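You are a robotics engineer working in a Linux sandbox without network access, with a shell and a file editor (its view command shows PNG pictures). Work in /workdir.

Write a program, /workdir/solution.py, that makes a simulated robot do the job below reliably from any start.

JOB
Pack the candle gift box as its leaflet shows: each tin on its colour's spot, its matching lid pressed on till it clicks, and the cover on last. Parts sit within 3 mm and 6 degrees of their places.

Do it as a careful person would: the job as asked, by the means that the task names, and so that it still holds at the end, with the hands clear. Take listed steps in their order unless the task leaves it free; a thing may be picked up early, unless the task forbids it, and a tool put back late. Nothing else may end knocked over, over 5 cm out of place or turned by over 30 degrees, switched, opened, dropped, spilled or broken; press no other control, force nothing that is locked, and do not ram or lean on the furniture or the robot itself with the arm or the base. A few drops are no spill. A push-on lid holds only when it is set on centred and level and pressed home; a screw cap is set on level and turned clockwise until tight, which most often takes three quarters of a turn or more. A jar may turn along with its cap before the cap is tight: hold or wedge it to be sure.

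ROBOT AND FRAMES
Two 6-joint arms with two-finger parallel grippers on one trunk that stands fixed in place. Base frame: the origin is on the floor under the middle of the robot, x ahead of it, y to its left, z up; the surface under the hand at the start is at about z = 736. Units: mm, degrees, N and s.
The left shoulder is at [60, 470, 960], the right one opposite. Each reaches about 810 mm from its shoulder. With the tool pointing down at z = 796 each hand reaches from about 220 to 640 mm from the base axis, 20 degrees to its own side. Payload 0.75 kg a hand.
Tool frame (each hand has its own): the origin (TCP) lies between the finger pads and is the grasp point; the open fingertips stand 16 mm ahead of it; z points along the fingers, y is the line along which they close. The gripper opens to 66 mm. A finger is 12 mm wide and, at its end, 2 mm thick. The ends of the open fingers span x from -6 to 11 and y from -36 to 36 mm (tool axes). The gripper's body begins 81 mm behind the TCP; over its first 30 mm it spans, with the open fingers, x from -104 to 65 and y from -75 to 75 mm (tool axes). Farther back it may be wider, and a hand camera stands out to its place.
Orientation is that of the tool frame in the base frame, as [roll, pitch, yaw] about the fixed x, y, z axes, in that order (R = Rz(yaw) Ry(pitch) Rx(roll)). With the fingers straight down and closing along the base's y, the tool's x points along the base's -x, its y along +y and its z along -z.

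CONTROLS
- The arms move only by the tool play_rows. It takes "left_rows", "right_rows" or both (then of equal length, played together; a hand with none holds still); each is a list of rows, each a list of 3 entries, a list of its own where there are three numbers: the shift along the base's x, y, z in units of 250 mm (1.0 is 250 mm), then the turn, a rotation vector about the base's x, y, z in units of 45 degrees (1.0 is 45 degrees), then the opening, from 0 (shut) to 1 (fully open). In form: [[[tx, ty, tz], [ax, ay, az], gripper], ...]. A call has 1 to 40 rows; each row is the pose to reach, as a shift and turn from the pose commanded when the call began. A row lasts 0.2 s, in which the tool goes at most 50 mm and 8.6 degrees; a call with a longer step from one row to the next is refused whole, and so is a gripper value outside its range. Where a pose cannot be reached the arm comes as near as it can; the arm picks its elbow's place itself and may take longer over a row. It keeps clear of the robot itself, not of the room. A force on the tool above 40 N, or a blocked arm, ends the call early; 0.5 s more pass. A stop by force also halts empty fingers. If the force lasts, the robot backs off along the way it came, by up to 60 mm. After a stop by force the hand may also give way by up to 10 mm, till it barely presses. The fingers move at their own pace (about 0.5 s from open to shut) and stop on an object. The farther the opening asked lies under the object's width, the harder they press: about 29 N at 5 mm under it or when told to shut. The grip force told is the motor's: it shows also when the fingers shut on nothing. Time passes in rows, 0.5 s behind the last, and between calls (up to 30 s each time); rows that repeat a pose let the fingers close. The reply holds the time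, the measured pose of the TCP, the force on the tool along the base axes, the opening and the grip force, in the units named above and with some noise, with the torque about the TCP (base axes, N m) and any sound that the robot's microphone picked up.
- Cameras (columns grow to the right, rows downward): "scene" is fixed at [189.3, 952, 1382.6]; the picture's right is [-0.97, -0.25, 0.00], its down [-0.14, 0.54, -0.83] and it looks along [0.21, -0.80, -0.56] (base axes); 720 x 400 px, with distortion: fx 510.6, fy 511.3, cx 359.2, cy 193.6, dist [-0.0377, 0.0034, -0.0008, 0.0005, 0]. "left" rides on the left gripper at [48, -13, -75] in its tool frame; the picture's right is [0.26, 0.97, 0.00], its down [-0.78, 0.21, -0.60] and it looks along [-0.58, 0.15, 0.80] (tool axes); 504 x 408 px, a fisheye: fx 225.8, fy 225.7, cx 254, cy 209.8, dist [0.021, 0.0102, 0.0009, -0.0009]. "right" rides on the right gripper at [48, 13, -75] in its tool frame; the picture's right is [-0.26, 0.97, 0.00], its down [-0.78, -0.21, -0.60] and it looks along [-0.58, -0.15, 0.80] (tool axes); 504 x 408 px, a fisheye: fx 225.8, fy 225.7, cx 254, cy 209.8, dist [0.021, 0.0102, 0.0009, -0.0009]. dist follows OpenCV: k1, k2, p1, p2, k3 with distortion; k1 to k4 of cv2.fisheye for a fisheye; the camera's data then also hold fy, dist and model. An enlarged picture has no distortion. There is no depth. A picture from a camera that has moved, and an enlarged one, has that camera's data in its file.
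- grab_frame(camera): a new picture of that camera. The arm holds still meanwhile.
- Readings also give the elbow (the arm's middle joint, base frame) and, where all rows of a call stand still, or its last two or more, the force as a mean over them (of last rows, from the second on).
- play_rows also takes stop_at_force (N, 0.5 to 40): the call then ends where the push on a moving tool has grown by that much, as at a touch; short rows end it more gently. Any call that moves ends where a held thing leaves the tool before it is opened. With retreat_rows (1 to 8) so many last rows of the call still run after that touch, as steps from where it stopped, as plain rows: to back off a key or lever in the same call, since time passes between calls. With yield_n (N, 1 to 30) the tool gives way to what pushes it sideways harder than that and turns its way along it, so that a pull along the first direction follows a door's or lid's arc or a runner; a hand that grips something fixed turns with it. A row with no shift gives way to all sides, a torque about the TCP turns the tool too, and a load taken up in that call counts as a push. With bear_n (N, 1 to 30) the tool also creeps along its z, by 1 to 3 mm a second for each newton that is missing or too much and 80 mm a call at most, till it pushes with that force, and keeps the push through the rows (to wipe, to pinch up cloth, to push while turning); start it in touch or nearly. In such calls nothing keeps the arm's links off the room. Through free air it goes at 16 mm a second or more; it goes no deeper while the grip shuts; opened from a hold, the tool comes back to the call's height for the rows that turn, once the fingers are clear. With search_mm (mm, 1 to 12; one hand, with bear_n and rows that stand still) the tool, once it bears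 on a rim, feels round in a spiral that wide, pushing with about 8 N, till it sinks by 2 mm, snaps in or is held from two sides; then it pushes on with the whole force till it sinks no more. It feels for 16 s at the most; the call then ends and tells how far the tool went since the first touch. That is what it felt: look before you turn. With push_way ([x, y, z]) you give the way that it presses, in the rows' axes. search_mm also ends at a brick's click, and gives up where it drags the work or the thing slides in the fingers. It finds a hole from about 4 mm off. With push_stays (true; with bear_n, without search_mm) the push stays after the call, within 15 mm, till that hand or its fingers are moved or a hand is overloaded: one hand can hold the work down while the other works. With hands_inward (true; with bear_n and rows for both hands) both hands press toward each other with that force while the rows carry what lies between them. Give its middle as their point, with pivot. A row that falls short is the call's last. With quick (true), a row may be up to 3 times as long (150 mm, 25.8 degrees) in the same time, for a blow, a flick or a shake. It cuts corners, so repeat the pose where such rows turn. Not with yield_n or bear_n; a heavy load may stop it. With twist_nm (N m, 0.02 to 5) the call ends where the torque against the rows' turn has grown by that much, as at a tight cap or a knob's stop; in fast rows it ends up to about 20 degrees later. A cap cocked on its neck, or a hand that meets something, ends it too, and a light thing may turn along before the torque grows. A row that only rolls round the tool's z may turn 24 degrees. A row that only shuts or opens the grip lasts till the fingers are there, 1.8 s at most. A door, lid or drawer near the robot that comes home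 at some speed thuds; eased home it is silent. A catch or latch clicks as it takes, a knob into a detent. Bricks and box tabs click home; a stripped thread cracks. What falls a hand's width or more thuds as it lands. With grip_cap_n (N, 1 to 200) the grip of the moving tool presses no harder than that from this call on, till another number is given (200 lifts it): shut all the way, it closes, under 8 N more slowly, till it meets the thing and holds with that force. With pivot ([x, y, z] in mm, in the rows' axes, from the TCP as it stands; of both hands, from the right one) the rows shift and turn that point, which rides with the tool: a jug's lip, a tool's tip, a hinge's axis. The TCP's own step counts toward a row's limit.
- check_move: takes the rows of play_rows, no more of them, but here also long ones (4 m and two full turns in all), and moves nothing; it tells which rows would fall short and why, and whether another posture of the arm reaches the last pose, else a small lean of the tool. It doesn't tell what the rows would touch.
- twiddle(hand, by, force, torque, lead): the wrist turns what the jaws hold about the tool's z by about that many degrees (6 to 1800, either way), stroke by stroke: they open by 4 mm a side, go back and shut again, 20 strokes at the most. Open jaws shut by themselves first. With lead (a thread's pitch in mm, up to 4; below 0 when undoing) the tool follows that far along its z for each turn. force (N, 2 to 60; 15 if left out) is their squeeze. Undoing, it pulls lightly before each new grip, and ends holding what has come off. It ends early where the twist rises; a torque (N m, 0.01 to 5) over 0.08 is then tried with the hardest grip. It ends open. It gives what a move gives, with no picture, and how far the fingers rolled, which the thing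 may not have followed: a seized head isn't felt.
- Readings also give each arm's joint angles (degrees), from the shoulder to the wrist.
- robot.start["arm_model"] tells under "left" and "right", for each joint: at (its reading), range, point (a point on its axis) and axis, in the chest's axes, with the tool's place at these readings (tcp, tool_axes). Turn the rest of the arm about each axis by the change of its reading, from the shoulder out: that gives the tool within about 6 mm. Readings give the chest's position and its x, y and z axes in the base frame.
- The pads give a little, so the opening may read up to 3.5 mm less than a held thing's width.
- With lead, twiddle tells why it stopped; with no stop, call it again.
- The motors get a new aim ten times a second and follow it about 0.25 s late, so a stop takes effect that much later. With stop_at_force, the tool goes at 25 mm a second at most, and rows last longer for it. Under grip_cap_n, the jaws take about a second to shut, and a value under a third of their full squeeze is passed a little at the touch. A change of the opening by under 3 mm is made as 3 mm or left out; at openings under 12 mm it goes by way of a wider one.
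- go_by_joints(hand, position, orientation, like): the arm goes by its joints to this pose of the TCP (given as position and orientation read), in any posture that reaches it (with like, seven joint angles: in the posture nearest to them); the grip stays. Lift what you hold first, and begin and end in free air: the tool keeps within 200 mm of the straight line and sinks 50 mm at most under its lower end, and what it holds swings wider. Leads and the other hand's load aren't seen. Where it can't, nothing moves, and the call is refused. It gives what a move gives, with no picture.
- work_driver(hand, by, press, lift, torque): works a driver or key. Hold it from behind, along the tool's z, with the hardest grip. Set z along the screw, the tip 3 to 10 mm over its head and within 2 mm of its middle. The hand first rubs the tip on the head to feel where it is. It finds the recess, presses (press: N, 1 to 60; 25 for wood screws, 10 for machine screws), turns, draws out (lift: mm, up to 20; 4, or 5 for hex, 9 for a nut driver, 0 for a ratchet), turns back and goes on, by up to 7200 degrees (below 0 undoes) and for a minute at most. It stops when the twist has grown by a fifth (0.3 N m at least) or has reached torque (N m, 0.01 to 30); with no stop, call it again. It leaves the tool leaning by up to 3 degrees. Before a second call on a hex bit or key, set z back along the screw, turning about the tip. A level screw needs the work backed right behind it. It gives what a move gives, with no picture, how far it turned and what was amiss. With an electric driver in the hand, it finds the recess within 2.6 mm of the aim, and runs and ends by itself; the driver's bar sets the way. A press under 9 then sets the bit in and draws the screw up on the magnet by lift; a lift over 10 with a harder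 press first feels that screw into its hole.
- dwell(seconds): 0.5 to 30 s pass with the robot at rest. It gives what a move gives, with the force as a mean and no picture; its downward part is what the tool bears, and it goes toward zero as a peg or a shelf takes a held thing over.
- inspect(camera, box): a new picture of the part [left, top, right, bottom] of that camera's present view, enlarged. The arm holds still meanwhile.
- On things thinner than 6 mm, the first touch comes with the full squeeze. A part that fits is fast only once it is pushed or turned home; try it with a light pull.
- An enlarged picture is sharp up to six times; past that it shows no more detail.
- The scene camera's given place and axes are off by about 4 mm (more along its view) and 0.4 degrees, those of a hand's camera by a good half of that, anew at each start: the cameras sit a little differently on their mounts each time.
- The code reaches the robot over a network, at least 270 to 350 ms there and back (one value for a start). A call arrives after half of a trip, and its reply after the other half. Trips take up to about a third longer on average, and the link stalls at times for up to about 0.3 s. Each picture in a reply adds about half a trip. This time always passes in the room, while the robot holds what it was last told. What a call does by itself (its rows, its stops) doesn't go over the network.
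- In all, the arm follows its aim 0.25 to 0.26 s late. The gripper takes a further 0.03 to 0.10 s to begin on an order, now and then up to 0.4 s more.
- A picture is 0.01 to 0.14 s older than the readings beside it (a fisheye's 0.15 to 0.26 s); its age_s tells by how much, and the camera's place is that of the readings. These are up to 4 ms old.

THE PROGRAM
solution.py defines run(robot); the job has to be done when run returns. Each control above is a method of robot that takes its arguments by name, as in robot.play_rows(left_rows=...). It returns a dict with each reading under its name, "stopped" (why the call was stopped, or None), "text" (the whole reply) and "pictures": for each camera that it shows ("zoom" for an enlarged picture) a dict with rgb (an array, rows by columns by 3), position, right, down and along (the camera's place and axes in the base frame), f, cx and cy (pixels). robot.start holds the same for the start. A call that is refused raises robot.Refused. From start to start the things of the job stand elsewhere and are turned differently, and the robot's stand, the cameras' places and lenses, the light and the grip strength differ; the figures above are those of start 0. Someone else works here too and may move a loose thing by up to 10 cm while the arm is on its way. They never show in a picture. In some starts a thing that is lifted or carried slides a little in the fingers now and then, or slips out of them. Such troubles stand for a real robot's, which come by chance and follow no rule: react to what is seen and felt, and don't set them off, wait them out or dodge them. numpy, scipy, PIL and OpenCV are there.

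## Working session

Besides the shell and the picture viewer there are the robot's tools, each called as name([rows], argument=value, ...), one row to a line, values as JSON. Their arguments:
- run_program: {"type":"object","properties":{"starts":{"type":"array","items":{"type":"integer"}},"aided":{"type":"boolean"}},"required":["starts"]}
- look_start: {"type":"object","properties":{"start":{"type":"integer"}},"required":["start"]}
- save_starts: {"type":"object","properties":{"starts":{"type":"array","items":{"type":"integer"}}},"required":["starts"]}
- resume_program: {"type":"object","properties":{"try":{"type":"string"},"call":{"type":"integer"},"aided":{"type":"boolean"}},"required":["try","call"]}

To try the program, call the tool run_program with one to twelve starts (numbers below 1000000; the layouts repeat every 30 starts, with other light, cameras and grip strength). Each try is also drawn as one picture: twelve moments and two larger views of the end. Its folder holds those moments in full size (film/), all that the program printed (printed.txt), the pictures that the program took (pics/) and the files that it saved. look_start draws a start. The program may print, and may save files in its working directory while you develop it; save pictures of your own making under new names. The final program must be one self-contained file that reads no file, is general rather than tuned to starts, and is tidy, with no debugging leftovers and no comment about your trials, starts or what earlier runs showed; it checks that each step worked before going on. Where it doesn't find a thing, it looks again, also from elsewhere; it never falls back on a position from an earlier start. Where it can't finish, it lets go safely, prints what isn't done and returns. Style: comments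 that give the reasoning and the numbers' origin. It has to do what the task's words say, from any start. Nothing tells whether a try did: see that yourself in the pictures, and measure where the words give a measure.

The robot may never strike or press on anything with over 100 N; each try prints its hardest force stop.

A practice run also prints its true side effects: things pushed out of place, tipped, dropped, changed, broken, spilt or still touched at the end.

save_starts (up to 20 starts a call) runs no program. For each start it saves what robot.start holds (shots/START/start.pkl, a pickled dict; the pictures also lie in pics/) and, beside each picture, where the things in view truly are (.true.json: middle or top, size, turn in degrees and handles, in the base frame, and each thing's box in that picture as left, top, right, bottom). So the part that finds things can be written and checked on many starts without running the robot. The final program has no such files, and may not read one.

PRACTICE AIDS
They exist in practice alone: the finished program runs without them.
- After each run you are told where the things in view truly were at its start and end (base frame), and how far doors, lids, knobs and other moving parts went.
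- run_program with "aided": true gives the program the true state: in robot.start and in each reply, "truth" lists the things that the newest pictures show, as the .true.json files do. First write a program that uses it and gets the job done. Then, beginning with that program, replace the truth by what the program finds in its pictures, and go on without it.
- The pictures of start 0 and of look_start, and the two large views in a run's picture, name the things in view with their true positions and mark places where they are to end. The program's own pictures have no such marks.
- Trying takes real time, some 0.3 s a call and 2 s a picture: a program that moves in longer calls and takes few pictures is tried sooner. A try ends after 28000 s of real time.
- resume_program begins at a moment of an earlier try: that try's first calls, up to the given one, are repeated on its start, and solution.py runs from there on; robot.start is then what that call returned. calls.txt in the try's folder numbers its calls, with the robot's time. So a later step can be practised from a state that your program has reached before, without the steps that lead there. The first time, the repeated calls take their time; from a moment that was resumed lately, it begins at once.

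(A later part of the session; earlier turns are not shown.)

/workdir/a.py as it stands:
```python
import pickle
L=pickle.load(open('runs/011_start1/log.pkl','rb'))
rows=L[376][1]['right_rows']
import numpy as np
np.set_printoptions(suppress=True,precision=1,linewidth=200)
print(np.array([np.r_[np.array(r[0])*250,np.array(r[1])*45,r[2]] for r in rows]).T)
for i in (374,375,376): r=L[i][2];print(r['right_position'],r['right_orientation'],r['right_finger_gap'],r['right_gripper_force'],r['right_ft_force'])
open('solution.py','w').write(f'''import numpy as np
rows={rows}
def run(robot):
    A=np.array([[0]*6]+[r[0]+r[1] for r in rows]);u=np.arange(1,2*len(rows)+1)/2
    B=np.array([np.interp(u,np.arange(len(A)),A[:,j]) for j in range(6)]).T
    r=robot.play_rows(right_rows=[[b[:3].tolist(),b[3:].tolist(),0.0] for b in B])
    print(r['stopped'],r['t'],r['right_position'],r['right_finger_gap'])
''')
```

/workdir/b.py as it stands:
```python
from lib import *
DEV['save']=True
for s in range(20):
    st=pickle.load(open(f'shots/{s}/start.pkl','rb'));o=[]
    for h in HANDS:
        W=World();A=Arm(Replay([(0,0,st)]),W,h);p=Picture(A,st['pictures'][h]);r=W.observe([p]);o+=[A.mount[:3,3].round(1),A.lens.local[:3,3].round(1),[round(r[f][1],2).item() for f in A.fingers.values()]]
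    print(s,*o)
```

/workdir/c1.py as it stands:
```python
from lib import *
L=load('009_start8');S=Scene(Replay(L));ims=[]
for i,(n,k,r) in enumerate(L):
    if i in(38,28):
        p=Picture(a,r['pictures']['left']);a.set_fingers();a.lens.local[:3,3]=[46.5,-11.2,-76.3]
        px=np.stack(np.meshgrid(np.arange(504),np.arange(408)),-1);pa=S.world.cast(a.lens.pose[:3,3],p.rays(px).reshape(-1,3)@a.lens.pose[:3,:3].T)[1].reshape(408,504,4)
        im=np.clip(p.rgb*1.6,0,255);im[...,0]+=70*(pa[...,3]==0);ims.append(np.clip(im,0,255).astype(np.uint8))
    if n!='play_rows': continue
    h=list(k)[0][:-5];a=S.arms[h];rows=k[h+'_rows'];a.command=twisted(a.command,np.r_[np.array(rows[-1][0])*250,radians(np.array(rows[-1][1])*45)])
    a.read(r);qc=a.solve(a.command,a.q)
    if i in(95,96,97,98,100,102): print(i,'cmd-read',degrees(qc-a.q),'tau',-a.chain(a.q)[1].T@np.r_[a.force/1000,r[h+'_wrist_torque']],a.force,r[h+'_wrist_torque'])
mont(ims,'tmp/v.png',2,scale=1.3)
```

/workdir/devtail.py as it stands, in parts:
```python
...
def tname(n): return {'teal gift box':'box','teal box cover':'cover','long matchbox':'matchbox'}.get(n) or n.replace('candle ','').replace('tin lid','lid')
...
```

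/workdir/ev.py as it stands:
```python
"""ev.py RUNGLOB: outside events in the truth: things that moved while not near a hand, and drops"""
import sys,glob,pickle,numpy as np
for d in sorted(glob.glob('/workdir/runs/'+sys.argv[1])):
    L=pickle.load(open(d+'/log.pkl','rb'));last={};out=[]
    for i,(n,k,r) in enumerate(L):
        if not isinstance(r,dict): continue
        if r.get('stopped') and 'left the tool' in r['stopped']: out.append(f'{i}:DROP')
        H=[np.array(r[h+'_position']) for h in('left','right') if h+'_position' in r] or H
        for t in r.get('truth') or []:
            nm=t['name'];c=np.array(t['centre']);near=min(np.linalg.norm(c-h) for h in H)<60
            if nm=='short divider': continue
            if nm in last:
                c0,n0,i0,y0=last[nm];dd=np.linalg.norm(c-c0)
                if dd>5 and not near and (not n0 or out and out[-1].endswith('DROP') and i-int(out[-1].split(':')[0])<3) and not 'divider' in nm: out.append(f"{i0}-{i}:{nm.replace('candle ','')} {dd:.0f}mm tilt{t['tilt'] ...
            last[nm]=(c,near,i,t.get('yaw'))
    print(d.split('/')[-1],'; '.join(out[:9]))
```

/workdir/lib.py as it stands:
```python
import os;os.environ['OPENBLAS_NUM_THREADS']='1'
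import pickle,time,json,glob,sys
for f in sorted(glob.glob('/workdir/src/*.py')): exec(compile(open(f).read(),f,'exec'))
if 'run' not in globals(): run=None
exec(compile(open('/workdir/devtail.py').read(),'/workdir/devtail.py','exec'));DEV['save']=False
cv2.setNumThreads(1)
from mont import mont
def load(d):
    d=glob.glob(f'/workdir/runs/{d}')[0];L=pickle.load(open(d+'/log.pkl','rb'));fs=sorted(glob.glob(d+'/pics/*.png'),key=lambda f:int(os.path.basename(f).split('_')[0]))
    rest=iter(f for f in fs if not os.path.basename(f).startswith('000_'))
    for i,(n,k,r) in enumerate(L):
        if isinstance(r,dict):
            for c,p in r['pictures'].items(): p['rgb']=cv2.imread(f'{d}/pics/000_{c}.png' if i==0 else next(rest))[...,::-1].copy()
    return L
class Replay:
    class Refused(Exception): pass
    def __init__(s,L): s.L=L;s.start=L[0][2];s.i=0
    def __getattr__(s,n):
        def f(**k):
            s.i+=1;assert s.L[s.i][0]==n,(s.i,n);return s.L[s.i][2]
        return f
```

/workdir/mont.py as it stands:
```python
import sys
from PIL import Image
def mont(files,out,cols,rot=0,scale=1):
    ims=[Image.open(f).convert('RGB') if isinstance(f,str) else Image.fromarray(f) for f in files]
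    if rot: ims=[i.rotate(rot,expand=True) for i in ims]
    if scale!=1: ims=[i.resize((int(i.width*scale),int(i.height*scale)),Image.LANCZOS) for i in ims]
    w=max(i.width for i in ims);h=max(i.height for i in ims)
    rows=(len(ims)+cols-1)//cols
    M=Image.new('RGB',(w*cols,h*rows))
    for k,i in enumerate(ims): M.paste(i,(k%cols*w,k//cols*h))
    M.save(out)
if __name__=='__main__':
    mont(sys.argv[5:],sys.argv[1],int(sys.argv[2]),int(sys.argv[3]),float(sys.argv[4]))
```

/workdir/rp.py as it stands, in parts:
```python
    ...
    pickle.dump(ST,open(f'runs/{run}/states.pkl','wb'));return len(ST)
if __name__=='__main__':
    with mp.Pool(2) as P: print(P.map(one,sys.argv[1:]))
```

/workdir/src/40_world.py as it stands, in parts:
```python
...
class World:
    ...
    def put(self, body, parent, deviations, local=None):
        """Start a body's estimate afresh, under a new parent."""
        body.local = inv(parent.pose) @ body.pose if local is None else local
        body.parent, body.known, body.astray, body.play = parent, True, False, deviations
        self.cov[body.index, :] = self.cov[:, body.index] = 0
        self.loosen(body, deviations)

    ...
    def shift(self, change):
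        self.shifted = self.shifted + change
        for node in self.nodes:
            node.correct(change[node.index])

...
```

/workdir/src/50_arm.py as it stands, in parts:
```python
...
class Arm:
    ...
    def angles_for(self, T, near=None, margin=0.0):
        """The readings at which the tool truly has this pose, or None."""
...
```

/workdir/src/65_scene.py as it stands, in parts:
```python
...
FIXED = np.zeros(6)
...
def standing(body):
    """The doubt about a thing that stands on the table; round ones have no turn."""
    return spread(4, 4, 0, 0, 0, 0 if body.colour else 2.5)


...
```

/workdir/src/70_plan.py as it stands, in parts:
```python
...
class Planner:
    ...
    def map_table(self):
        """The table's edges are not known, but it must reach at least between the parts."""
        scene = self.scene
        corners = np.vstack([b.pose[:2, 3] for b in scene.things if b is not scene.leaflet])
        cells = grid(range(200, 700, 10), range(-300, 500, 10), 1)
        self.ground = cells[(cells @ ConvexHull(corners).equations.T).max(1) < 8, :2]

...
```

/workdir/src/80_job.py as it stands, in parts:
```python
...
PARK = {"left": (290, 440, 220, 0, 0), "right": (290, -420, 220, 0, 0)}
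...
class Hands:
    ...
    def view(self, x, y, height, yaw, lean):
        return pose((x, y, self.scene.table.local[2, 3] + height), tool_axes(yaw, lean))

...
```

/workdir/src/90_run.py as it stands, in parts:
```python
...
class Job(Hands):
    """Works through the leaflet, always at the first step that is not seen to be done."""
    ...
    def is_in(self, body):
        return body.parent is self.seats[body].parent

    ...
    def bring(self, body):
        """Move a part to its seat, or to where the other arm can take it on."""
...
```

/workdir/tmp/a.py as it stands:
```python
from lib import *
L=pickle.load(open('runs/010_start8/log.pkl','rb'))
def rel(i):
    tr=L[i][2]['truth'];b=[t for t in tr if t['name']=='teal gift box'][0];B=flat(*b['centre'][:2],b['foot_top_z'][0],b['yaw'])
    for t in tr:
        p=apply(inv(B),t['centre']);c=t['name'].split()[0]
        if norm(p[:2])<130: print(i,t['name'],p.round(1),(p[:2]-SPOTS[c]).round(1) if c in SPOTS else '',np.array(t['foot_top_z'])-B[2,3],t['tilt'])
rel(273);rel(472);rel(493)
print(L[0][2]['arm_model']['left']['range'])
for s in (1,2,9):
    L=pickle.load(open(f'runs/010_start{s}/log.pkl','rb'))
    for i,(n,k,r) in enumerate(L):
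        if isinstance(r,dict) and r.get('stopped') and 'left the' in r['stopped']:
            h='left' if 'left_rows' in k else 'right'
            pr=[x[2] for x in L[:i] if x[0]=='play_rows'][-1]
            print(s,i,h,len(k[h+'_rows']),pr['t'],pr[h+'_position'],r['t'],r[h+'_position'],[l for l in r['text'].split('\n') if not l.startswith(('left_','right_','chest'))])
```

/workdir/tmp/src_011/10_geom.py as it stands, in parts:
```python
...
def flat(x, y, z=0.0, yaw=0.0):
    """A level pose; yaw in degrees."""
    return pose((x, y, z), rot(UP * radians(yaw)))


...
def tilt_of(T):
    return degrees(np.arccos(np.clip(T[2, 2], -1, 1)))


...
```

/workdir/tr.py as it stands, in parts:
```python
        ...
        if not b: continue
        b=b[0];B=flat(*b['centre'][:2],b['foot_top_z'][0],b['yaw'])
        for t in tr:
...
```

run_program(starts=[0,3,5,6,7,17], aided=true)

```text
start 0: the program ran to its end; ended at 1395 s after 725 calls; force stops 0; side effects: none; picture: runs/013_start0/film.png
truly, at the start (base frame, mm): teal gift box middle [539.0, 181.0, 752.0], turned -95.0 degrees; long divider middle [421.0, 411.0, 755.0], turned -88.0 degrees; short divider middle [385.0, 410.0, 755.0], turned -88.0 degrees; short divider middle [349.0, 408.0, 755.0], turned -88.0 degrees; purple candle tin middle [611.0, -94.0, 756.0], turned -132.0 degrees; pink candle tin middle [437.0, -169.0, 756.0], turned -105.0 degrees; yellow candle tin middle [617.0, -186.0, 756.0], turned -102.0 degrees; green candle tin middle [514.0, -87.0, 756.0], turned -93.0 degrees; blue candle tin middle [572.0, -10.0, 756.0], turned -75.0 degrees; orange candle tin middle [523.0, -174.0, 756.0], turned -47.0 degrees; long matchbox middle [369.0, 190.0, 757.0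], turned -94.0 degrees; teal box cover middle [564.0, 423.0, 764.0], turned -92.0 degrees; purple tin lid middle [356.0, -8.0, 743.0], turned -87.0 degrees; pink tin lid middle [431.0, -72.0, 743.0], turned -94.0 degrees; yellow tin lid middle [359.0, -168.0, 743.0], turned -85.0 degrees; green tin lid middle [383.0, 85.0, 743.0], turned -95.0 degrees
truly, at the end (base frame, mm): teal gift box middle [539.0, 179.0, 752.0], turned -95.0 degrees; teal box cover middle [539.0, 178.0, 779.0], turned -95.0 degrees; red tip plug middle [329.0, -395.0, 747.0], turned -92.0 degrees; mould tube middle [332.0, -316.0, 771.0], turned -92.0 degrees; divider rack middle [381.0, 409.0, 742.0], turned -87.0 degrees; brass wing nut middle [308.0, -532.0, 746.0], turned -80.0 degrees; red tip plug middle [407.0, -398.0, 747.0], turned -92.0 degrees; mould tube middle [410.0, -319.0, 771.0], turned -92.0 degrees; red tip plug middle [484.0, -402.0, 747.0], turned -92.0 degrees; mould tube middle [488.0, -323.0, 771.0], turned -92.0 degrees; mould stand middle [395.0, -606.0, 792.0], turned -92.0 degrees; red tip plug middle [562.0, -405.0, 747.0], turned -92.0 degrees; mould tube middle [566.0, -326.0, 771.0], turned -92.0 degrees; pouring plate middle [519.0, -611.0, 752.0], turned -92.0 degrees; plate rest middle [519.0, -611.0, 742.0], turned -92.0 degrees
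Setback: something is in the left hand's way
The gift box is packed.
TRUE 15 [('yellow tin', (2.0, 0)), ('yellow lid', (1.7, 0)), ('cover', (1.4, 0))] tilt 0
{'BLOCKED': 1, 'CENTRE': 1, 'FIND': 1, 'REFIT': 6, 'relay': 6}

start 3: the program ran to its end; ended at 1620 s after 834 calls; force stops 0; side effects: none; picture: runs/013_start3/film.png
truly, at the start (base frame, mm): teal gift box middle [522.0, 144.0, 748.0], turned -100.0 degrees; long divider middle [479.0, 384.0, 750.0], turned -96.0 degrees; short divider middle [443.0, 387.0, 750.0], turned -96.0 degrees; short divider middle [407.0, 391.0, 750.0], turned -96.0 degrees; purple candle tin middle [614.0, -130.0, 752.0], turned -136.0 degrees; pink candle tin middle [438.0, -197.0, 752.0], turned -119.0 degrees; yellow candle tin middle [683.0, -220.0, 752.0], turned -92.0 degrees; green candle tin middle [530.0, -122.0, 752.0], turned -85.0 degrees; blue candle tin middle [533.0, -41.0, 752.0], turned -69.0 degrees; orange candle tin middle [522.0, -205.0, 752.0], turned -51.0 degrees; long matchbox middle [382.0, 212.0, 752.0], turned -78.0 degrees; teal box cover middle [593.0, 391.0, 760.0], turned -95.0 degrees; purple tin lid middle [378.0, -15.0, 738.0], turned -86.0 degrees; pink tin lid middle [441.0, -120.0, 738.0], turned -98.0 degrees; yellow tin lid middle [343.0, -194.0, 738.0], turned -88.0 degrees; green tin lid middle [391.0, 67.0, 738.0], turned -103.0 degrees
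truly, at the end (base frame, mm): teal gift box middle [531.0, 142.0, 748.0], turned -103.0 degrees; teal box cover middle [532.0, 140.0, 775.0], turned -103.0 degrees; mould tube middle [323.0, -336.0, 766.0], turned -96.0 degrees; red tip plug middle [315.0, -415.0, 742.0], turned -96.0 degrees; mould tube middle [400.0, -344.0, 766.0], turned -96.0 degrees; red tip plug middle [392.0, -423.0, 742.0], turned -96.0 degrees; brass wing nut middle [286.0, -551.0, 742.0], turned -84.0 degrees; mould tube middle [478.0, -352.0, 766.0], turned -96.0 degrees; divider rack middle [444.0, 387.0, 738.0], turned -95.0 degrees; red tip plug middle [470.0, -430.0, 742.0], turned -96.0 degrees; mould stand middle [369.0, -629.0, 788.0], turned -96.0 degrees; mould tube middle [555.0, -360.0, 766.0], turned -96.0 degrees; red tip plug middle [548.0, -438.0, 742.0], turned -96.0 degrees; pouring plate middle [493.0, -642.0, 748.0], turned -96.0 degrees; plate rest middle [493.0, -642.0, 737.0], turned -96.0 degrees
Setback: stopped in row 4 (left hand): the held thing left the tool
The gift box is packed.
TRUE 15 [('cover', (2.2, 0)), ('blue tin', (2.0, 0)), ('green tin', (1.5, 0))] tilt 0
{'BLOCKED': 0, 'CENTRE': 2, 'FIND': 8, 'REFIT': 0, 'relay': 9}

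start 5: the program ran to its end; ended at 1235 s after 658 calls; force stops 0; side effects: none; picture: runs/013_start5/film.png
truly, at the start (base frame, mm): teal gift box middle [539.0, 166.0, 751.0], turned -89.0 degrees; long divider middle [403.0, 417.0, 754.0], turned -88.0 degrees; short divider middle [367.0, 415.0, 754.0], turned -88.0 degrees; short divider middle [331.0, 413.0, 754.0], turned -88.0 degrees; purple candle tin middle [619.0, -80.0, 755.0], turned -130.0 degrees; pink candle tin middle [434.0, -167.0, 755.0], turned -112.0 degrees; yellow candle tin middle [626.0, -171.0, 755.0], turned -81.0 degrees; green candle tin middle [520.0, -86.0, 755.0], turned -80.0 degrees; blue candle tin middle [519.0, -6.0, 755.0], turned -65.0 degrees; orange candle tin middle [523.0, -175.0, 755.0], turned -43.0 degrees; long matchbox middle [373.0, 210.0, 756.0], turned -88.0 degrees; teal box cover middle [519.0, 414.0, 763.0], turned -95.0 degrees; purple tin lid middle [332.0, -9.0, 742.0], turned -87.0 degrees; pink tin lid middle [434.0, -81.0, 742.0], turned -87.0 degrees; yellow tin lid middle [341.0, -171.0, 742.0], turned -95.0 degrees; green tin lid middle [349.0, 84.0, 742.0], turned -61.0 degrees
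truly, at the end (base frame, mm): teal gift box middle [540.0, 165.0, 751.0], turned -89.0 degrees; teal box cover middle [540.0, 164.0, 778.0], turned -89.0 degrees; red tip plug middle [332.0, -397.0, 746.0], turned -91.0 degrees; mould tube middle [333.0, -318.0, 770.0], turned -91.0 degrees; divider rack middle [366.0, 415.0, 741.0], turned -87.0 degrees; brass wing nut middle [316.0, -535.0, 745.0], turned -79.0 degrees; red tip plug middle [410.0, -398.0, 746.0], turned -91.0 degrees; mould tube middle [411.0, -319.0, 770.0], turned -91.0 degrees; red tip plug middle [488.0, -399.0, 746.0], turned -91.0 degrees; mould tube middle [489.0, -320.0, 770.0], turned -91.0 degrees; mould stand middle [405.0, -606.0, 791.0], turned -91.0 degrees; red tip plug middle [566.0, -400.0, 746.0], turned -91.0 degrees; mould tube middle [567.0, -321.0, 770.0], turned -91.0 degrees; pouring plate middle [530.0, -607.0, 751.0], turned -91.0 degrees; plate rest middle [530.0, -607.0, 741.0], turned -91.0 degrees
The gift box is packed.
TRUE 15 [('purple tin', (1.5, 0)), ('blue tin', (1.5, 0)), ('pink tin', (1.4, 0))] tilt 0
{'BLOCKED': 0, 'CENTRE': 1, 'FIND': 2, 'REFIT': 4, 'relay': 6}

start 6: the program ran to its end; ended at 306 s after 132 calls; force stops 0; side effects: none; picture: runs/013_start6/film.png
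truly, at the start (base frame, mm): teal gift box middle [501.0, 179.0, 763.0], turned -93.0 degrees; long divider middle [457.0, 413.0, 765.0], turned -85.0 degrees; short divider middle [421.0, 410.0, 765.0], turned -85.0 degrees; short divider middle [386.0, 407.0, 765.0], turned -85.0 degrees; purple candle tin middle [624.0, -78.0, 767.0], turned -131.0 degrees; pink candle tin middle [453.0, -150.0, 767.0], turned -111.0 degrees; yellow candle tin middle [719.0, -163.0, 767.0], turned -134.0 degrees; green candle tin middle [540.0, -76.0, 767.0], turned -80.0 degrees; blue candle tin middle [537.0, 4.0, 767.0], turned -69.0 degrees; orange candle tin middle [538.0, -160.0, 767.0], turned -46.0 degrees; long matchbox middle [384.0, 224.0, 767.0], turned -100.0 degrees; teal box cover middle [566.0, 438.0, 775.0], turned -91.0 degrees; purple tin lid middle [369.0, 13.0, 753.0], turned -70.0 degrees; pink tin lid middle [456.0, -69.0, 753.0], turned -98.0 degrees; yellow tin lid middle [350.0, -161.0, 753.0], turned -96.0 degrees; green tin lid middle [385.0, 94.0, 753.0], turned -90.0 degrees
truly, at the end (base frame, mm): teal gift box middle [501.0, 178.0, 763.0], turned -93.0 degrees; long divider middle [502.0, 191.0, 763.0], turned -93.0 degrees; short divider middle [501.0, 161.0, 763.0], turned -3.0 degrees; short divider middle [504.0, 221.0, 763.0], turned -3.0 degrees; purple candle tin middle [624.0, -78.0, 767.0], turned -131.0 degrees; pink candle tin middle [453.0, -150.0, 767.0], turned -111.0 degrees; yellow candle tin middle [719.0, -163.0, 767.0], turned -134.0 degrees; green candle tin middle [540.0, -76.0, 767.0], turned -80.0 degrees; blue candle tin middle [537.0, 4.0, 767.0], turned -69.0 degrees; long matchbox middle [384.0, 224.0, 767.0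], turned -100.0 degrees; teal box cover middle [566.0, 438.0, 775.0], turned -91.0 degrees; purple tin lid middle [369.0, 13.0, 753.0], turned -70.0 degrees; pink tin lid middle [456.0, -69.0, 753.0], turned -98.0 degrees; yellow tin lid middle [350.0, -161.0, 753.0], turned -96.0 degrees; green tin lid middle [385.0, 94.0, 753.0], turned -90.0 degrees; blue tin lid middle [455.0, 22.0, 753.0], turned -97.0 degrees
Setback: no arm can bring the orange tin to its place
Setback: no arm can bring the orange tin to its place
Setback: no arm can bring the orange tin to its place
Setback: no arm can bring the orange tin to its place
Setback: no arm can bring the orange tin to its place
Setback: no arm can bring the orange tin to its place
Setback: no arm can bring the orange tin to its place
Setback: no arm can bring the orange tin to its place
Setback: no arm can bring the orange tin to its place
Setback: no arm can bring the orange tin to its place
Not done: orange tin, blue tin, green tin, yellow tin, pink tin, purple tin, orange lid, blue lid, green lid, yellow lid, pink lid, purple lid, matchbox, cover
TRUE 15 [('pink tin', (349.0, 0)), ('yellow tin', (348.9, 0)), ('yellow lid', (342.7, 0))] tilt 0
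{'BLOCKED': 0, 'CENTRE': 0, 'FIND': 2, 'REFIT': 0, 'relay': 10}

start 7: the program ran to its end; ended at 475 s after 233 calls; force stops 0; side effects: none; picture: runs/013_start7/film.png
truly, at the start (base frame, mm): teal gift box middle [510.0, 176.0, 763.0], turned -86.0 degrees; long divider middle [367.0, 416.0, 765.0], turned -87.0 degrees; short divider middle [331.0, 414.0, 765.0], turned -87.0 degrees; short divider middle [295.0, 411.0, 765.0], turned -87.0 degrees; purple candle tin middle [587.0, -75.0, 767.0], turned -129.0 degrees; pink candle tin middle [415.0, -148.0, 767.0], turned -90.0 degrees; yellow candle tin middle [691.0, -83.0, 767.0], turned -106.0 degrees; green candle tin middle [503.0, -76.0, 767.0], turned -78.0 degrees; blue candle tin middle [493.0, 13.0, 767.0], turned -68.0 degrees; orange candle tin middle [506.0, -164.0, 767.0], turned -41.0 degrees; long matchbox middle [314.0, 228.0, 767.0], turned -63.0 degrees; teal box cover middle [470.0, 419.0, 775.0], turned -90.0 degrees; purple tin lid middle [310.0, 13.0, 753.0], turned -79.0 degrees; pink tin lid middle [420.0, -67.0, 753.0], turned -90.0 degrees; yellow tin lid middle [343.0, -181.0, 753.0], turned -87.0 degrees; green tin lid middle [368.0, 105.0, 753.0], turned -65.0 degrees
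truly, at the end (base frame, mm): teal gift box middle [511.0, 177.0, 763.0], turned -86.0 degrees; long divider middle [510.0, 191.0, 763.0], turned -86.0 degrees; short divider middle [512.0, 160.0, 763.0], turned 4.0 degrees; short divider middle [509.0, 221.0, 763.0], turned 4.0 degrees; purple candle tin middle [587.0, -75.0, 767.0], turned -129.0 degrees; pink candle tin middle [415.0, -148.0, 767.0], turned -90.0 degrees; yellow candle tin middle [691.0, -83.0, 767.0], turned -106.0 degrees; green candle tin middle [476.0, 249.0, 770.0], turned -61.0 degrees; blue candle tin middle [480.0, 189.0, 770.0], turned -52.0 degrees; orange candle tin middle [483.0, 128.0, 770.0], turned 8.0 degrees; long matchbox middle [314.0, 228.0, 767.0], turned -63.0 degrees; teal box cover middle [470.0, 419.0, 775.0], turned -90.0 degrees; purple tin lid middle [310.0, 13.0, 753.0], turned -79.0 degrees; pink tin lid middle [420.0, -67.0, 753.0], turned -90.0 degrees; yellow tin lid middle [343.0, -181.0, 753.0], turned -87.0 degrees; green tin lid middle [368.0, 105.0, 753.0], turned -65.0 degrees
Setback: the orange tin is not where it was
Setback: no arm can bring the yellow tin to its place
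Setback: no arm can bring the yellow tin to its place
Setback: no arm can bring the yellow tin to its place
Setback: no arm can bring the yellow tin to its place
Setback: no arm can bring the yellow tin to its place
Setback: no arm can bring the yellow tin to its place
Setback: no arm can bring the yellow tin to its place
Setback: no arm can bring the yellow tin to its place
Setback: no arm can bring the yellow tin to its place
Setback: no arm can bring the yellow tin to its place
Not done: yellow tin, pink tin, purple tin, orange lid, blue lid, green lid, yellow lid, pink lid, purple lid, matchbox, cover
TRUE 16 [('yellow lid', (373.9, 0)), ('pink tin', (362.9, 0)), ('purple tin', (331.9, 0))] tilt 0
{'BLOCKED': 0, 'CENTRE': 0, 'FIND': 2, 'REFIT': 1, 'relay': 12}

start 17: the program ran to its end; ended at 151 s after 62 calls; force stops 0; side effects: none; picture: runs/013_start17/film.png
truly, at the start (base frame, mm): teal gift box middle [564.0, -6.0, 757.0], turned -80.0 degrees; long divider middle [493.0, 239.0, 759.0], turned -85.0 degrees; short divider middle [457.0, 236.0, 759.0], turned -85.0 degrees; short divider middle [421.0, 233.0, 759.0], turned -85.0 degrees; purple candle tin middle [709.0, -243.0, 761.0], turned -125.0 degrees; pink candle tin middle [549.0, -341.0, 761.0], turned -108.0 degrees; yellow candle tin middle [770.0, -322.0, 761.0], turned -80.0 degrees; green candle tin middle [626.0, -250.0, 761.0], turned -74.0 degrees; blue candle tin middle [618.0, -166.0, 761.0], turned -57.0 degrees; orange candle tin middle [643.0, -334.0, 761.0], turned -36.0 degrees; long matchbox middle [433.0, 58.0, 761.0], turned -87.0 degrees; teal box cover middle [597.0, 263.0, 769.0], turned -85.0 degrees; purple tin lid middle [456.0, -184.0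, 747.0], turned -90.0 degrees; pink tin lid middle [533.0, -261.0, 747.0], turned -84.0 degrees; yellow tin lid middle [474.0, -361.0, 747.0], turned -85.0 degrees; green tin lid middle [430.0, -52.0, 747.0], turned -77.0 degrees
truly, at the end (base frame, mm): teal gift box middle [566.0, -6.0, 757.0], turned -79.0 degrees; long divider middle [563.0, 7.0, 757.0], turned -79.0 degrees; short divider middle [457.0, 236.0, 759.0], turned -85.0 degrees; short divider middle [421.0, 233.0, 759.0], turned -85.0 degrees; purple candle tin middle [709.0, -243.0, 761.0], turned -125.0 degrees; pink candle tin middle [549.0, -341.0, 761.0], turned -108.0 degrees; yellow candle tin middle [770.0, -322.0, 761.0], turned -80.0 degrees; green candle tin middle [626.0, -250.0, 761.0], turned -74.0 degrees; blue candle tin middle [618.0, -166.0, 761.0], turned -57.0 degrees; orange candle tin middle [643.0, -334.0, 761.0], turned -36.0 degrees; long matchbox middle [433.0, 58.0, 761.0], turned -87.0 degrees; teal box cover middle [597.0, 263.0, 769.0], turned -85.0 degrees; purple tin lid middle [456.0, -184.0, 747.0], turned -90.0 degrees; pink tin lid middle [533.0, -261.0, 747.0], turned -84.0 degrees; yellow tin lid middle [474.0, -361.0, 747.0], turned -85.0 degrees; green tin lid middle [430.0, -52.0, 747.0], turned -77.0 degrees
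Setback: no arm can bring the first short divider to its place
Setback: no arm can bring the first short divider to its place
Setback: no arm can bring the first short divider to its place
Setback: no arm can bring the first short divider to its place
Setback: no arm can bring the first short divider to its place
Setback: no arm can bring the first short divider to its place
Setback: no arm can bring the first short divider to its place
Setback: no arm can bring the first short divider to its place
Setback: no arm can bring the first short divider to its place
Setback: no arm can bring the first short divider to its place
Not done: first short divider, second short divider, orange tin, blue tin, green tin, yellow tin, pink tin, purple tin, orange lid, blue lid, green lid, yellow lid, pink lid, purple lid, matchbox, cover
TRUE 13 [('pink tin', (356.8, 0)), ('yellow lid', (342.3, 0)), ('purple tin', (340.2, 0))] tilt 0
{'BLOCKED': 0, 'CENTRE': 0, 'FIND': 2, 'REFIT': 1, 'relay': 0}
```

```bash
cd /workdir && ls *.py && python ev.py '013_*'; grep -h "TROUBLE\|FIND\|REFIT" runs/013_start{0,3,5}/notes.txt | cut -c1-150; grep -h -A1 "MOVE orange tin" runs/013_start6/notes.txt | head -2
```

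```text
a.py
a1.py
a2.py
a3.py
a4.py
a5.py
a6.py
a7.py
b.py
b1.py
b2.py
b3.py
build.py
c1.py
dev.py
devtail.py
e2.py
ed.py
ev.py
exp.py
exp0.py
lib.py
mont.py
ov.py
rp.py
shapes_dev.py
solution.py
stats.py
t1.py
t2.py
t3.py
tr.py
vis.py
013_start0 
013_start17 
013_start3 131-132:green tin 42mm tilt0 turn-3; 784:DROP; 783-784:teal box cover 22mm tilt0 turn0
013_start5 
013_start6 
013_start7 140-141:orange tin 37mm tilt0 turn0
[3 11s] REFIT [('leaflet', (154, 0.21), (150, 0.62))]
[5 16s] REFIT [('leaflet', (184, 0.24), (185, 0.48))]
[20 56s] REFIT [('leaflet', (167, 0.22), (167, 0.63))]
[55 125s] REFIT [('rack', (351, 0.18), (350, 0.83))]
[55 125s] REFIT [('first short divider', (80, 0.03), (84, 0.42)), ('second short divider', (84, 0.15), (72, 0.91))]
[85 180s] REFIT [('second short divider', (76, 0.19), (81, 0.59))]
[610 1179s] TROUBLE something is in the left hand's way
[685 1316s] FIND matchbox [519.16 94.88 760.04]
[26 70s] FIND leaflet [ -0. 76.99 858.09]
[70 157s] FIND purple tin [ 605.43 -143.2 749.94]
[163 339s] FIND pink lid [ 432.3 -131.29 736.29]
[165 344s] FIND green tin [ 521.11 -134.35 750.13]
[769 1491s] FIND matchbox [504.38 43.29 754.69]
[784 1522s] TROUBLE stopped in row 4 (left hand): the held thing left the tool
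[786 1526s] FIND cover [584. 348.57 828.21]
[793 1543s] FIND matchbox [504.41 43.79 754.68]
[799 1554s] FIND matchbox [504.31 43.68 754.67]
[3 10s] REFIT [('cover', (52, 0.21), (44, 0.86)), ('yellow lid', (54, 0.35), (57, 0.85))]
[16 45s] REFIT [('rack', (233, 0.16), (224, 0.98))]
[16 45s] REFIT [('leaflet', (89, 0.33), (91, 0.65))]
[20 55s] REFIT [('leaflet', (172, 0.29), (172, 0.69))]
[613 1149s] FIND matchbox [533.98 86.82 758.02]
[619 1160s] FIND matchbox [533.95 87.27 758. ]
[130 274s] MOVE orange tin inf left False
[130 274s] relay inf False
```

```bash
cd /workdir && mkdir -p old && mv a.py a[0-9].py b.py b[0-9].py c1.py e2.py exp.py exp0.py shapes_dev.py vis.py stats.py old/ ; head -30 t3.py; echo ...; head -12 t2.py
```

```text
from lib import *
import multiprocessing as mp
def one(arg):
    d,intr,sag=arg
    S,V,tr=pickle.load(open(f'tmp/{d}.pkl','rb'));W=S.world;N=len(W.cov)
    P0=Scene(Replay(load(d))).world.cov
    for b in S.things:
        P0[b.index,b.index]=np.square(spread(.7,.3,.2,1,0,.1) if b.kind=='divider' else spread(30,30,0,0,0,0 if b.colour else 5))*b.known
    S.leaflet.known=False
    val,vec=np.linalg.eigh(P0);root=(vec*np.sqrt(np.maximum(val,0)))[:,val>1e-13];n=root.shape[1]
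    x=np.zeros(N)
    for h,a in S.arms.items():
        a.tool.local=np.eye(4);x[a.index]=a.offsets;x[a.parent.index]=twist_to(pose(a.shoulder),a.parent.local);x[a.lens.index]=twist_to(np.eye(4),inv(pose(LENS_PLACE[h],a.mount[:3,:3]))@a.lens.local)
    M=n+8+6+6*len(V);st=np.zeros(M);st[:n]=np.linalg.pinv(root)@x;sl=spread(.3,.3,.3,.08,.08,.08);si=np.array([.01,2,2,.005])*intr
    for it in range(7):
        Js=[];O=[];Sc=[];sh=[]
        for i,(a,q,p) in enumerate(V):
            k=HANDS.index(a.hand)
            for h in HANDS: S.arms[h].q=q[h]
            g=(a.sag(a.q)/np.maximum(SAG,1e-9))[[1,2,4]]*radians(1)*sag;a.q=a.q.copy();a.q[[1,2,4]]+=g*st[n+8+3*k:][:3]
            a.tool.local=twisted(np.eye(4),sl*st[n+14+6*i:][:6])
            e=W.foretell(p,a.lens.pose);J=W.jacobian(p,a.lens,e);F=np.zeros((len(J),M));F[:,:n]=J@root;F[:,n+14+6*i:n+20+6*i]=J[:,a.tool.index]*sl
            r=((e['pixels']-p.centre)*e['across']).sum(1);F[:,n+4*k:n+4*k+4]=np.c_[r,e['across'],r*((e['pixels']-p.centre)**2).sum(1)/226**2]*si
            F[:,n+8+3*k:n+11+3*k]=J[:,a.index[[1,2,4]]]*g
            o,s=W.match(p,e,10);Js.append(F);O.append(o);Sc.append(s);u=np.ones(len(J))
            for own in e['owners'].values(): u[own]=min(1,40/own.sum())
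            sh.append(u)
        J=np.vstack(Js);O=np.vstack(O);Sc=np.vstack(Sc);sh=np.concatenate(sh);step=np.zeros(M);w=[8,5,3,2,1,1,1][it]
        while w>.5:
            miss=O-(J@step)[:,None];v=Sc*np.exp(-.5*(miss/max(w,.7))**2);t=v.sum(1)+1e-12;wt=sh*t/(t+.25)/max(.5,.6*w)**2
...
from lib import *
import multiprocessing as mp
def one(d):
    DEV['save']=True;DEV['out']=[];L=load(d);S=Scene(Replay(L));tr=DEV['truth']
    for i,(n,k,r) in enumerate(L):
        if 'left_position' in r:
            for a in S.arms.values(): a.read(r)
        for h in HANDS:
            if h in r['pictures']:
                for t in r.get('truth') or []: tr[tname(t['name'])]=t
                S.digest(S.arms[h],Picture(S.arms[h],r['pictures'][h]))
                if i==32 and not S.tins['blue'].known:
```

```bash
cd /workdir && mv t[123].py old/ && ls shots/0 shots/0/pics | head -14 | tr '\n' ' '; cat > pl.py <<'E'
"""offline planner test on the true layouts, with random arm errors"""
from lib import *
import multiprocessing as mp
class Still:
    class Refused(Exception): pass
    def __init__(s,st): s.start=st
def setup(n,seed=0,shift=0):
    J=Job(Still(pickle.load(open(f'/workdir/shots/{n}/start.pkl','rb'))));S=J.scene;W=J.world;rg=np.random.default_rng([n,seed])
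    tr={}
    for f in glob.glob(f'/workdir/shots/{n}/pics/*.true.json'):
        x=json.load(open(f));x=x['things'] if isinstance(x,dict) else x
        for t in x: tr[tname(t['name']).replace('divider rack','rack')]=t
    v,u=np.linalg.eigh(W.cov);W.shift(u@(np.sqrt(np.maximum(v,0))*rg.normal(size=len(v))))
    S.table.local=flat(0,0,tr['box']['foot_top_z'][0]+rg.normal()*3);d=rg.normal(size=2)*shift
    for b in S.things:
        if b.name in tr and b.kind!='divider':
            t=tr[b.name];W.put(b,S.table,standing(b),flat(*(t['centre'][:2]+d),0,0 if b.colour else t['yaw']))
    W.put(S.leaflet,S.table,FIXED,S.box.local@flat(0,100,0,0))
    J.missing=[b.name for b in S.things if not b.known];J.planner.map_table();J.rg=rg
    for a in J.arms.values(): a.q=a.angles_for(J.view(*PARK[a.hand]))
    return J
def dry(J,out):
    def take(arm,body,held,*a): J.last=(arm,body,held)
    def set_down(arm,seat,carry=True):
        _,b,h=J.last;J.world.put(b,seat.parent,seat.play,seat.local);out[-1]+=f"{arm.hand[0]}{180-tilt_of(h):.0f}"
    def press(arm,lid): arm.clicks+=1;return True
    J.take,J.set_down,J.press=take,set_down,press;J.scene.look=lambda a:None
def one(a):
    DEV['save']=True;J=setup(*a);out=[];dry(J,out);bad=[];t0=time.process_time()
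    for b in list(J.seats):
        out.append(b.name[:2]+b.kind[0]+':')
        try:
            for k in range(5):
                if b in J.scene.things and not J.is_in(b): J.bring(b)
        except Trouble as e:
            bad.append(b.name);J.world.put(b,J.seats[b].parent,FIXED,J.seats[b].local)
    return a,J.missing,bad,round(time.process_time()-t0),' '.join(out)
if __name__=='__main__':
    with mp.Pool(2) as P:
        for r in P.imap(one,eval(sys.argv[1])):
            if r[2] or len(sys.argv)>2: print(*r[:4 if len(sys.argv)<3 else 5],flush=True)
E
time python pl.py '[(n,0,5) for n in range(20)]' v
```

```text
shots/0: pics start.pkl  shots/0/pics: 000_left.json 000_left.png 000_left.true.json 000_right.json 000_right.png 000_right.true.json 000_scene.json 000_scene.png 000_scene.true.json (0, 0, 5) ['rack', 'orange lid', 'blue lid'] [] 14 lod:l0 fid:l10 sed:l10 ort:r0l0 blt:r34l0 grt:r10l0 yet:r20l20 pit:r0l10 put:r27l10 orl:l0 bll:l0 grl:l0 yel:r0l10 pil:l27 pul:l10 mam:l10 coc:l10
(1, 0, 5) ['rack', 'orange lid', 'blue lid'] [] 10 lod:l0 fid:l10 sed:l10 ort:r34 blt:l27 grt:r10l0 yet:r10l10 pit:r0l10 put:r27l0 orl:l0 bll:l0 grl:l10 yel:r0l10 pil:l27 pul:l10 mam:l20 coc:l0
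(2, 0, 5) ['rack', 'orange lid', 'blue lid'] [] 11 lod:l0 fid:l10 sed:l10 ort:r27 blt:l20 grt:r0l0 yet:r27l0 pit:r0l0 put:r10l0 orl:l0 bll:l0 grl:l0 yel:r0l0 pil:l20 pul:l10 mam:l0 coc:l0
(3, 0, 5) ['rack', 'orange lid', 'blue lid'] [] 17 lod:l0 fid:l10 sed:l10 ort:r0l0 blt:l34 grt:r10l0 yet:r34l20 pit:r0l10 put:r27l10 orl:l0 bll:l0 grl:l10 yel:r0l10 pil:r0l10 pul:l10 mam:l10 coc:l10
(4, 0, 5) ['rack', 'orange lid', 'blue lid'] [] 9 lod:l0 fid:l10 sed:l10 ort:r0l0 blt:l20 grt:l34 yet:r20l0 pit:r0l0 put:r42l0 orl:l0 bll:l0 grl:l10 yel:l27 pil:l20 pul:l10 mam:l0 coc:l0
(5, 0, 5) ['rack', 'orange lid', 'blue lid'] [] 13 lod:l10 fid:l10 sed:l10 ort:r0l10 blt:l27 grt:r10l0 yet:r20l20 pit:r0l10 put:r34l10 orl:l10 bll:l0 grl:l0 yel:r0l20 pil:l34 pul:l10 mam:l20 coc:l10
(6, 0, 5) ['rack', 'orange lid', 'blue lid'] ['yellow tin'] 13 lod:l0 fid:l10 sed:l10 ort:r10l0 blt:l27 grt:r20l0 yet: pit:r0l0 put:r34l0 orl:l0 bll:l0 grl:l10 yel:r0l10 pil:l34 pul:l10 mam:l10 coc:l0
(7, 0, 5) ['rack', 'orange lid', 'blue lid'] ['yellow tin'] 12 lod:l0 fid:l10 sed:l10 ort:r0l0 blt:l20 grt:r10l0 yet: pit:r0l10 put:r27l0 orl:l0 bll:l0 grl:l0 yel:r0l10 pil:l27 pul:l10 mam:l20 coc:l0
(8, 0, 5) ['rack', 'orange lid', 'blue lid'] [] 7 lod:l0 fid:l10 sed:l10 ort:r0l0 blt:l10 grt:l27 yet:r20l0 pit:l34 put:r42l0 orl:l0 bll:l0 grl:l0 yel:l27 pil:l20 pul:l10 mam:l0 coc:l0
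(9, 0, 5) ['rack', 'orange lid', 'blue lid'] [] 11 lod:l0 fid:l10 sed:l10 ort:r27 blt:l34 grt:r0l0 yet:r10l10 pit:r0l0 put:r20l0 orl:l0 bll:l0 grl:l0 yel:r0l10 pil:l27 pul:l10 mam:l10 coc:l0
(10, 0, 5) ['rack', 'orange lid', 'blue lid'] [] 12 lod:l0 fid:l10 sed:l10 ort:r0l0 blt:l27 grt:r10l0 yet:r20l0 pit:r0l0 put:r34l0 orl:l0 bll:l0 grl:l0 yel:r0l0 pil:l34 pul:l10 mam:l0 coc:l0
(11, 0, 5) ['rack', 'orange lid', 'blue lid'] ['yellow tin'] 16 lod:l10 fid:l10 sed:l10 ort:r0l10 blt:l34 grt:r10l0 yet: pit:r0l10 put:r27l10 orl:l10 bll:l0 grl:l0 yel:r0l20 pil:r0l10 pul:l10 mam:l27 coc:l10
(12, 0, 5) ['rack', 'orange lid', 'blue lid'] [] 11 lod:l0 fid:l10 sed:l10 ort:r0l0 blt:l20 grt:r10l0 yet:r27l0 pit:r0l0 put:r27l0 orl:l0 bll:l0 grl:l0 yel:r0l0 pil:l27 pul:l10 mam:l0 coc:l0
(13, 0, 5) ['rack', 'orange lid', 'blue lid'] [] 17 lod:l20 fid:l10 sed:l10 ort:r0l10 blt:r27l10 grt:r10l0 yet:r34l20 pit:r0l20 put:r20l10 orl:l10 bll:l10 grl:l0 yel:r0l20 pil:r0l20 pul:l10 mam:l27 coc:l20
(14, 0, 5) ['rack', 'orange lid', 'blue lid'] [] 7 lod:l0 fid:l10 sed:l10 ort:r10l0 blt:l20 grt:l27 yet:r20l0 pit:r0l0 put:r34l0 orl:l0 bll:l0 grl:l0 yel:l34 pil:l20 pul:l10 mam:l0 coc:l0
(15, 0, 5) ['rack', 'orange lid', 'blue lid'] [] 7 lod:l0 fid:l10 sed:l10 ort:r0l0 blt:l10 grt:l27 yet:r20l0 pit:l34 put:r27l0 orl:l0 bll:l0 grl:l0 yel:l27 pil:l20 pul:l10 mam:l0 coc:l0
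(16, 0, 5) ['rack', 'orange lid', 'blue lid'] ['yellow tin'] 11 lod:l0 fid:l10 sed:l10 ort:r20l0 blt:l27 grt:l34 yet: pit:r0l0 put:r27l0 orl:l0 bll:l0 grl:l0 yel:r0l0 pil:l27 pul:l10 mam:l0 coc:l0
(17, 0, 5) ['rack', 'orange lid', 'blue lid'] ['second short divider', 'yellow tin', 'pink lid', 'cover'] 13 lod:l34 fid:r27 sed: ort:r20 blt:r27 grt:r34 yet: pit:r42 put:r34l27 orl:r20 bll:l27 grl:r34 yel:r34 pil: pul:r0l27 mam:r27 coc:
(18, 0, 5) ['rack', 'orange lid', 'blue lid'] [] 13 lod:l0 fid:l10 sed:l10 ort:r0l0 blt:l27 grt:r10l0 yet:r10l10 pit:r0l10 put:r34l10 orl:l0 bll:l0 grl:l0 yel:r0l10 pil:l34 pul:l10 mam:l10 coc:l0
(19, 0, 5) ['rack', 'orange lid', 'blue lid'] [] 11 lod:l0 fid:l10 sed:l10 ort:r0l0 blt:l20 grt:r10l0 yet:r10l10 pit:r0l0 put:r20l0 orl:l0 bll:l0 grl:l0 yel:r0l10 pil:l27 pul:l10 mam:l10 coc:l0
real	2m1.686s
user	3m57.802s
sys	0m0.173s
```

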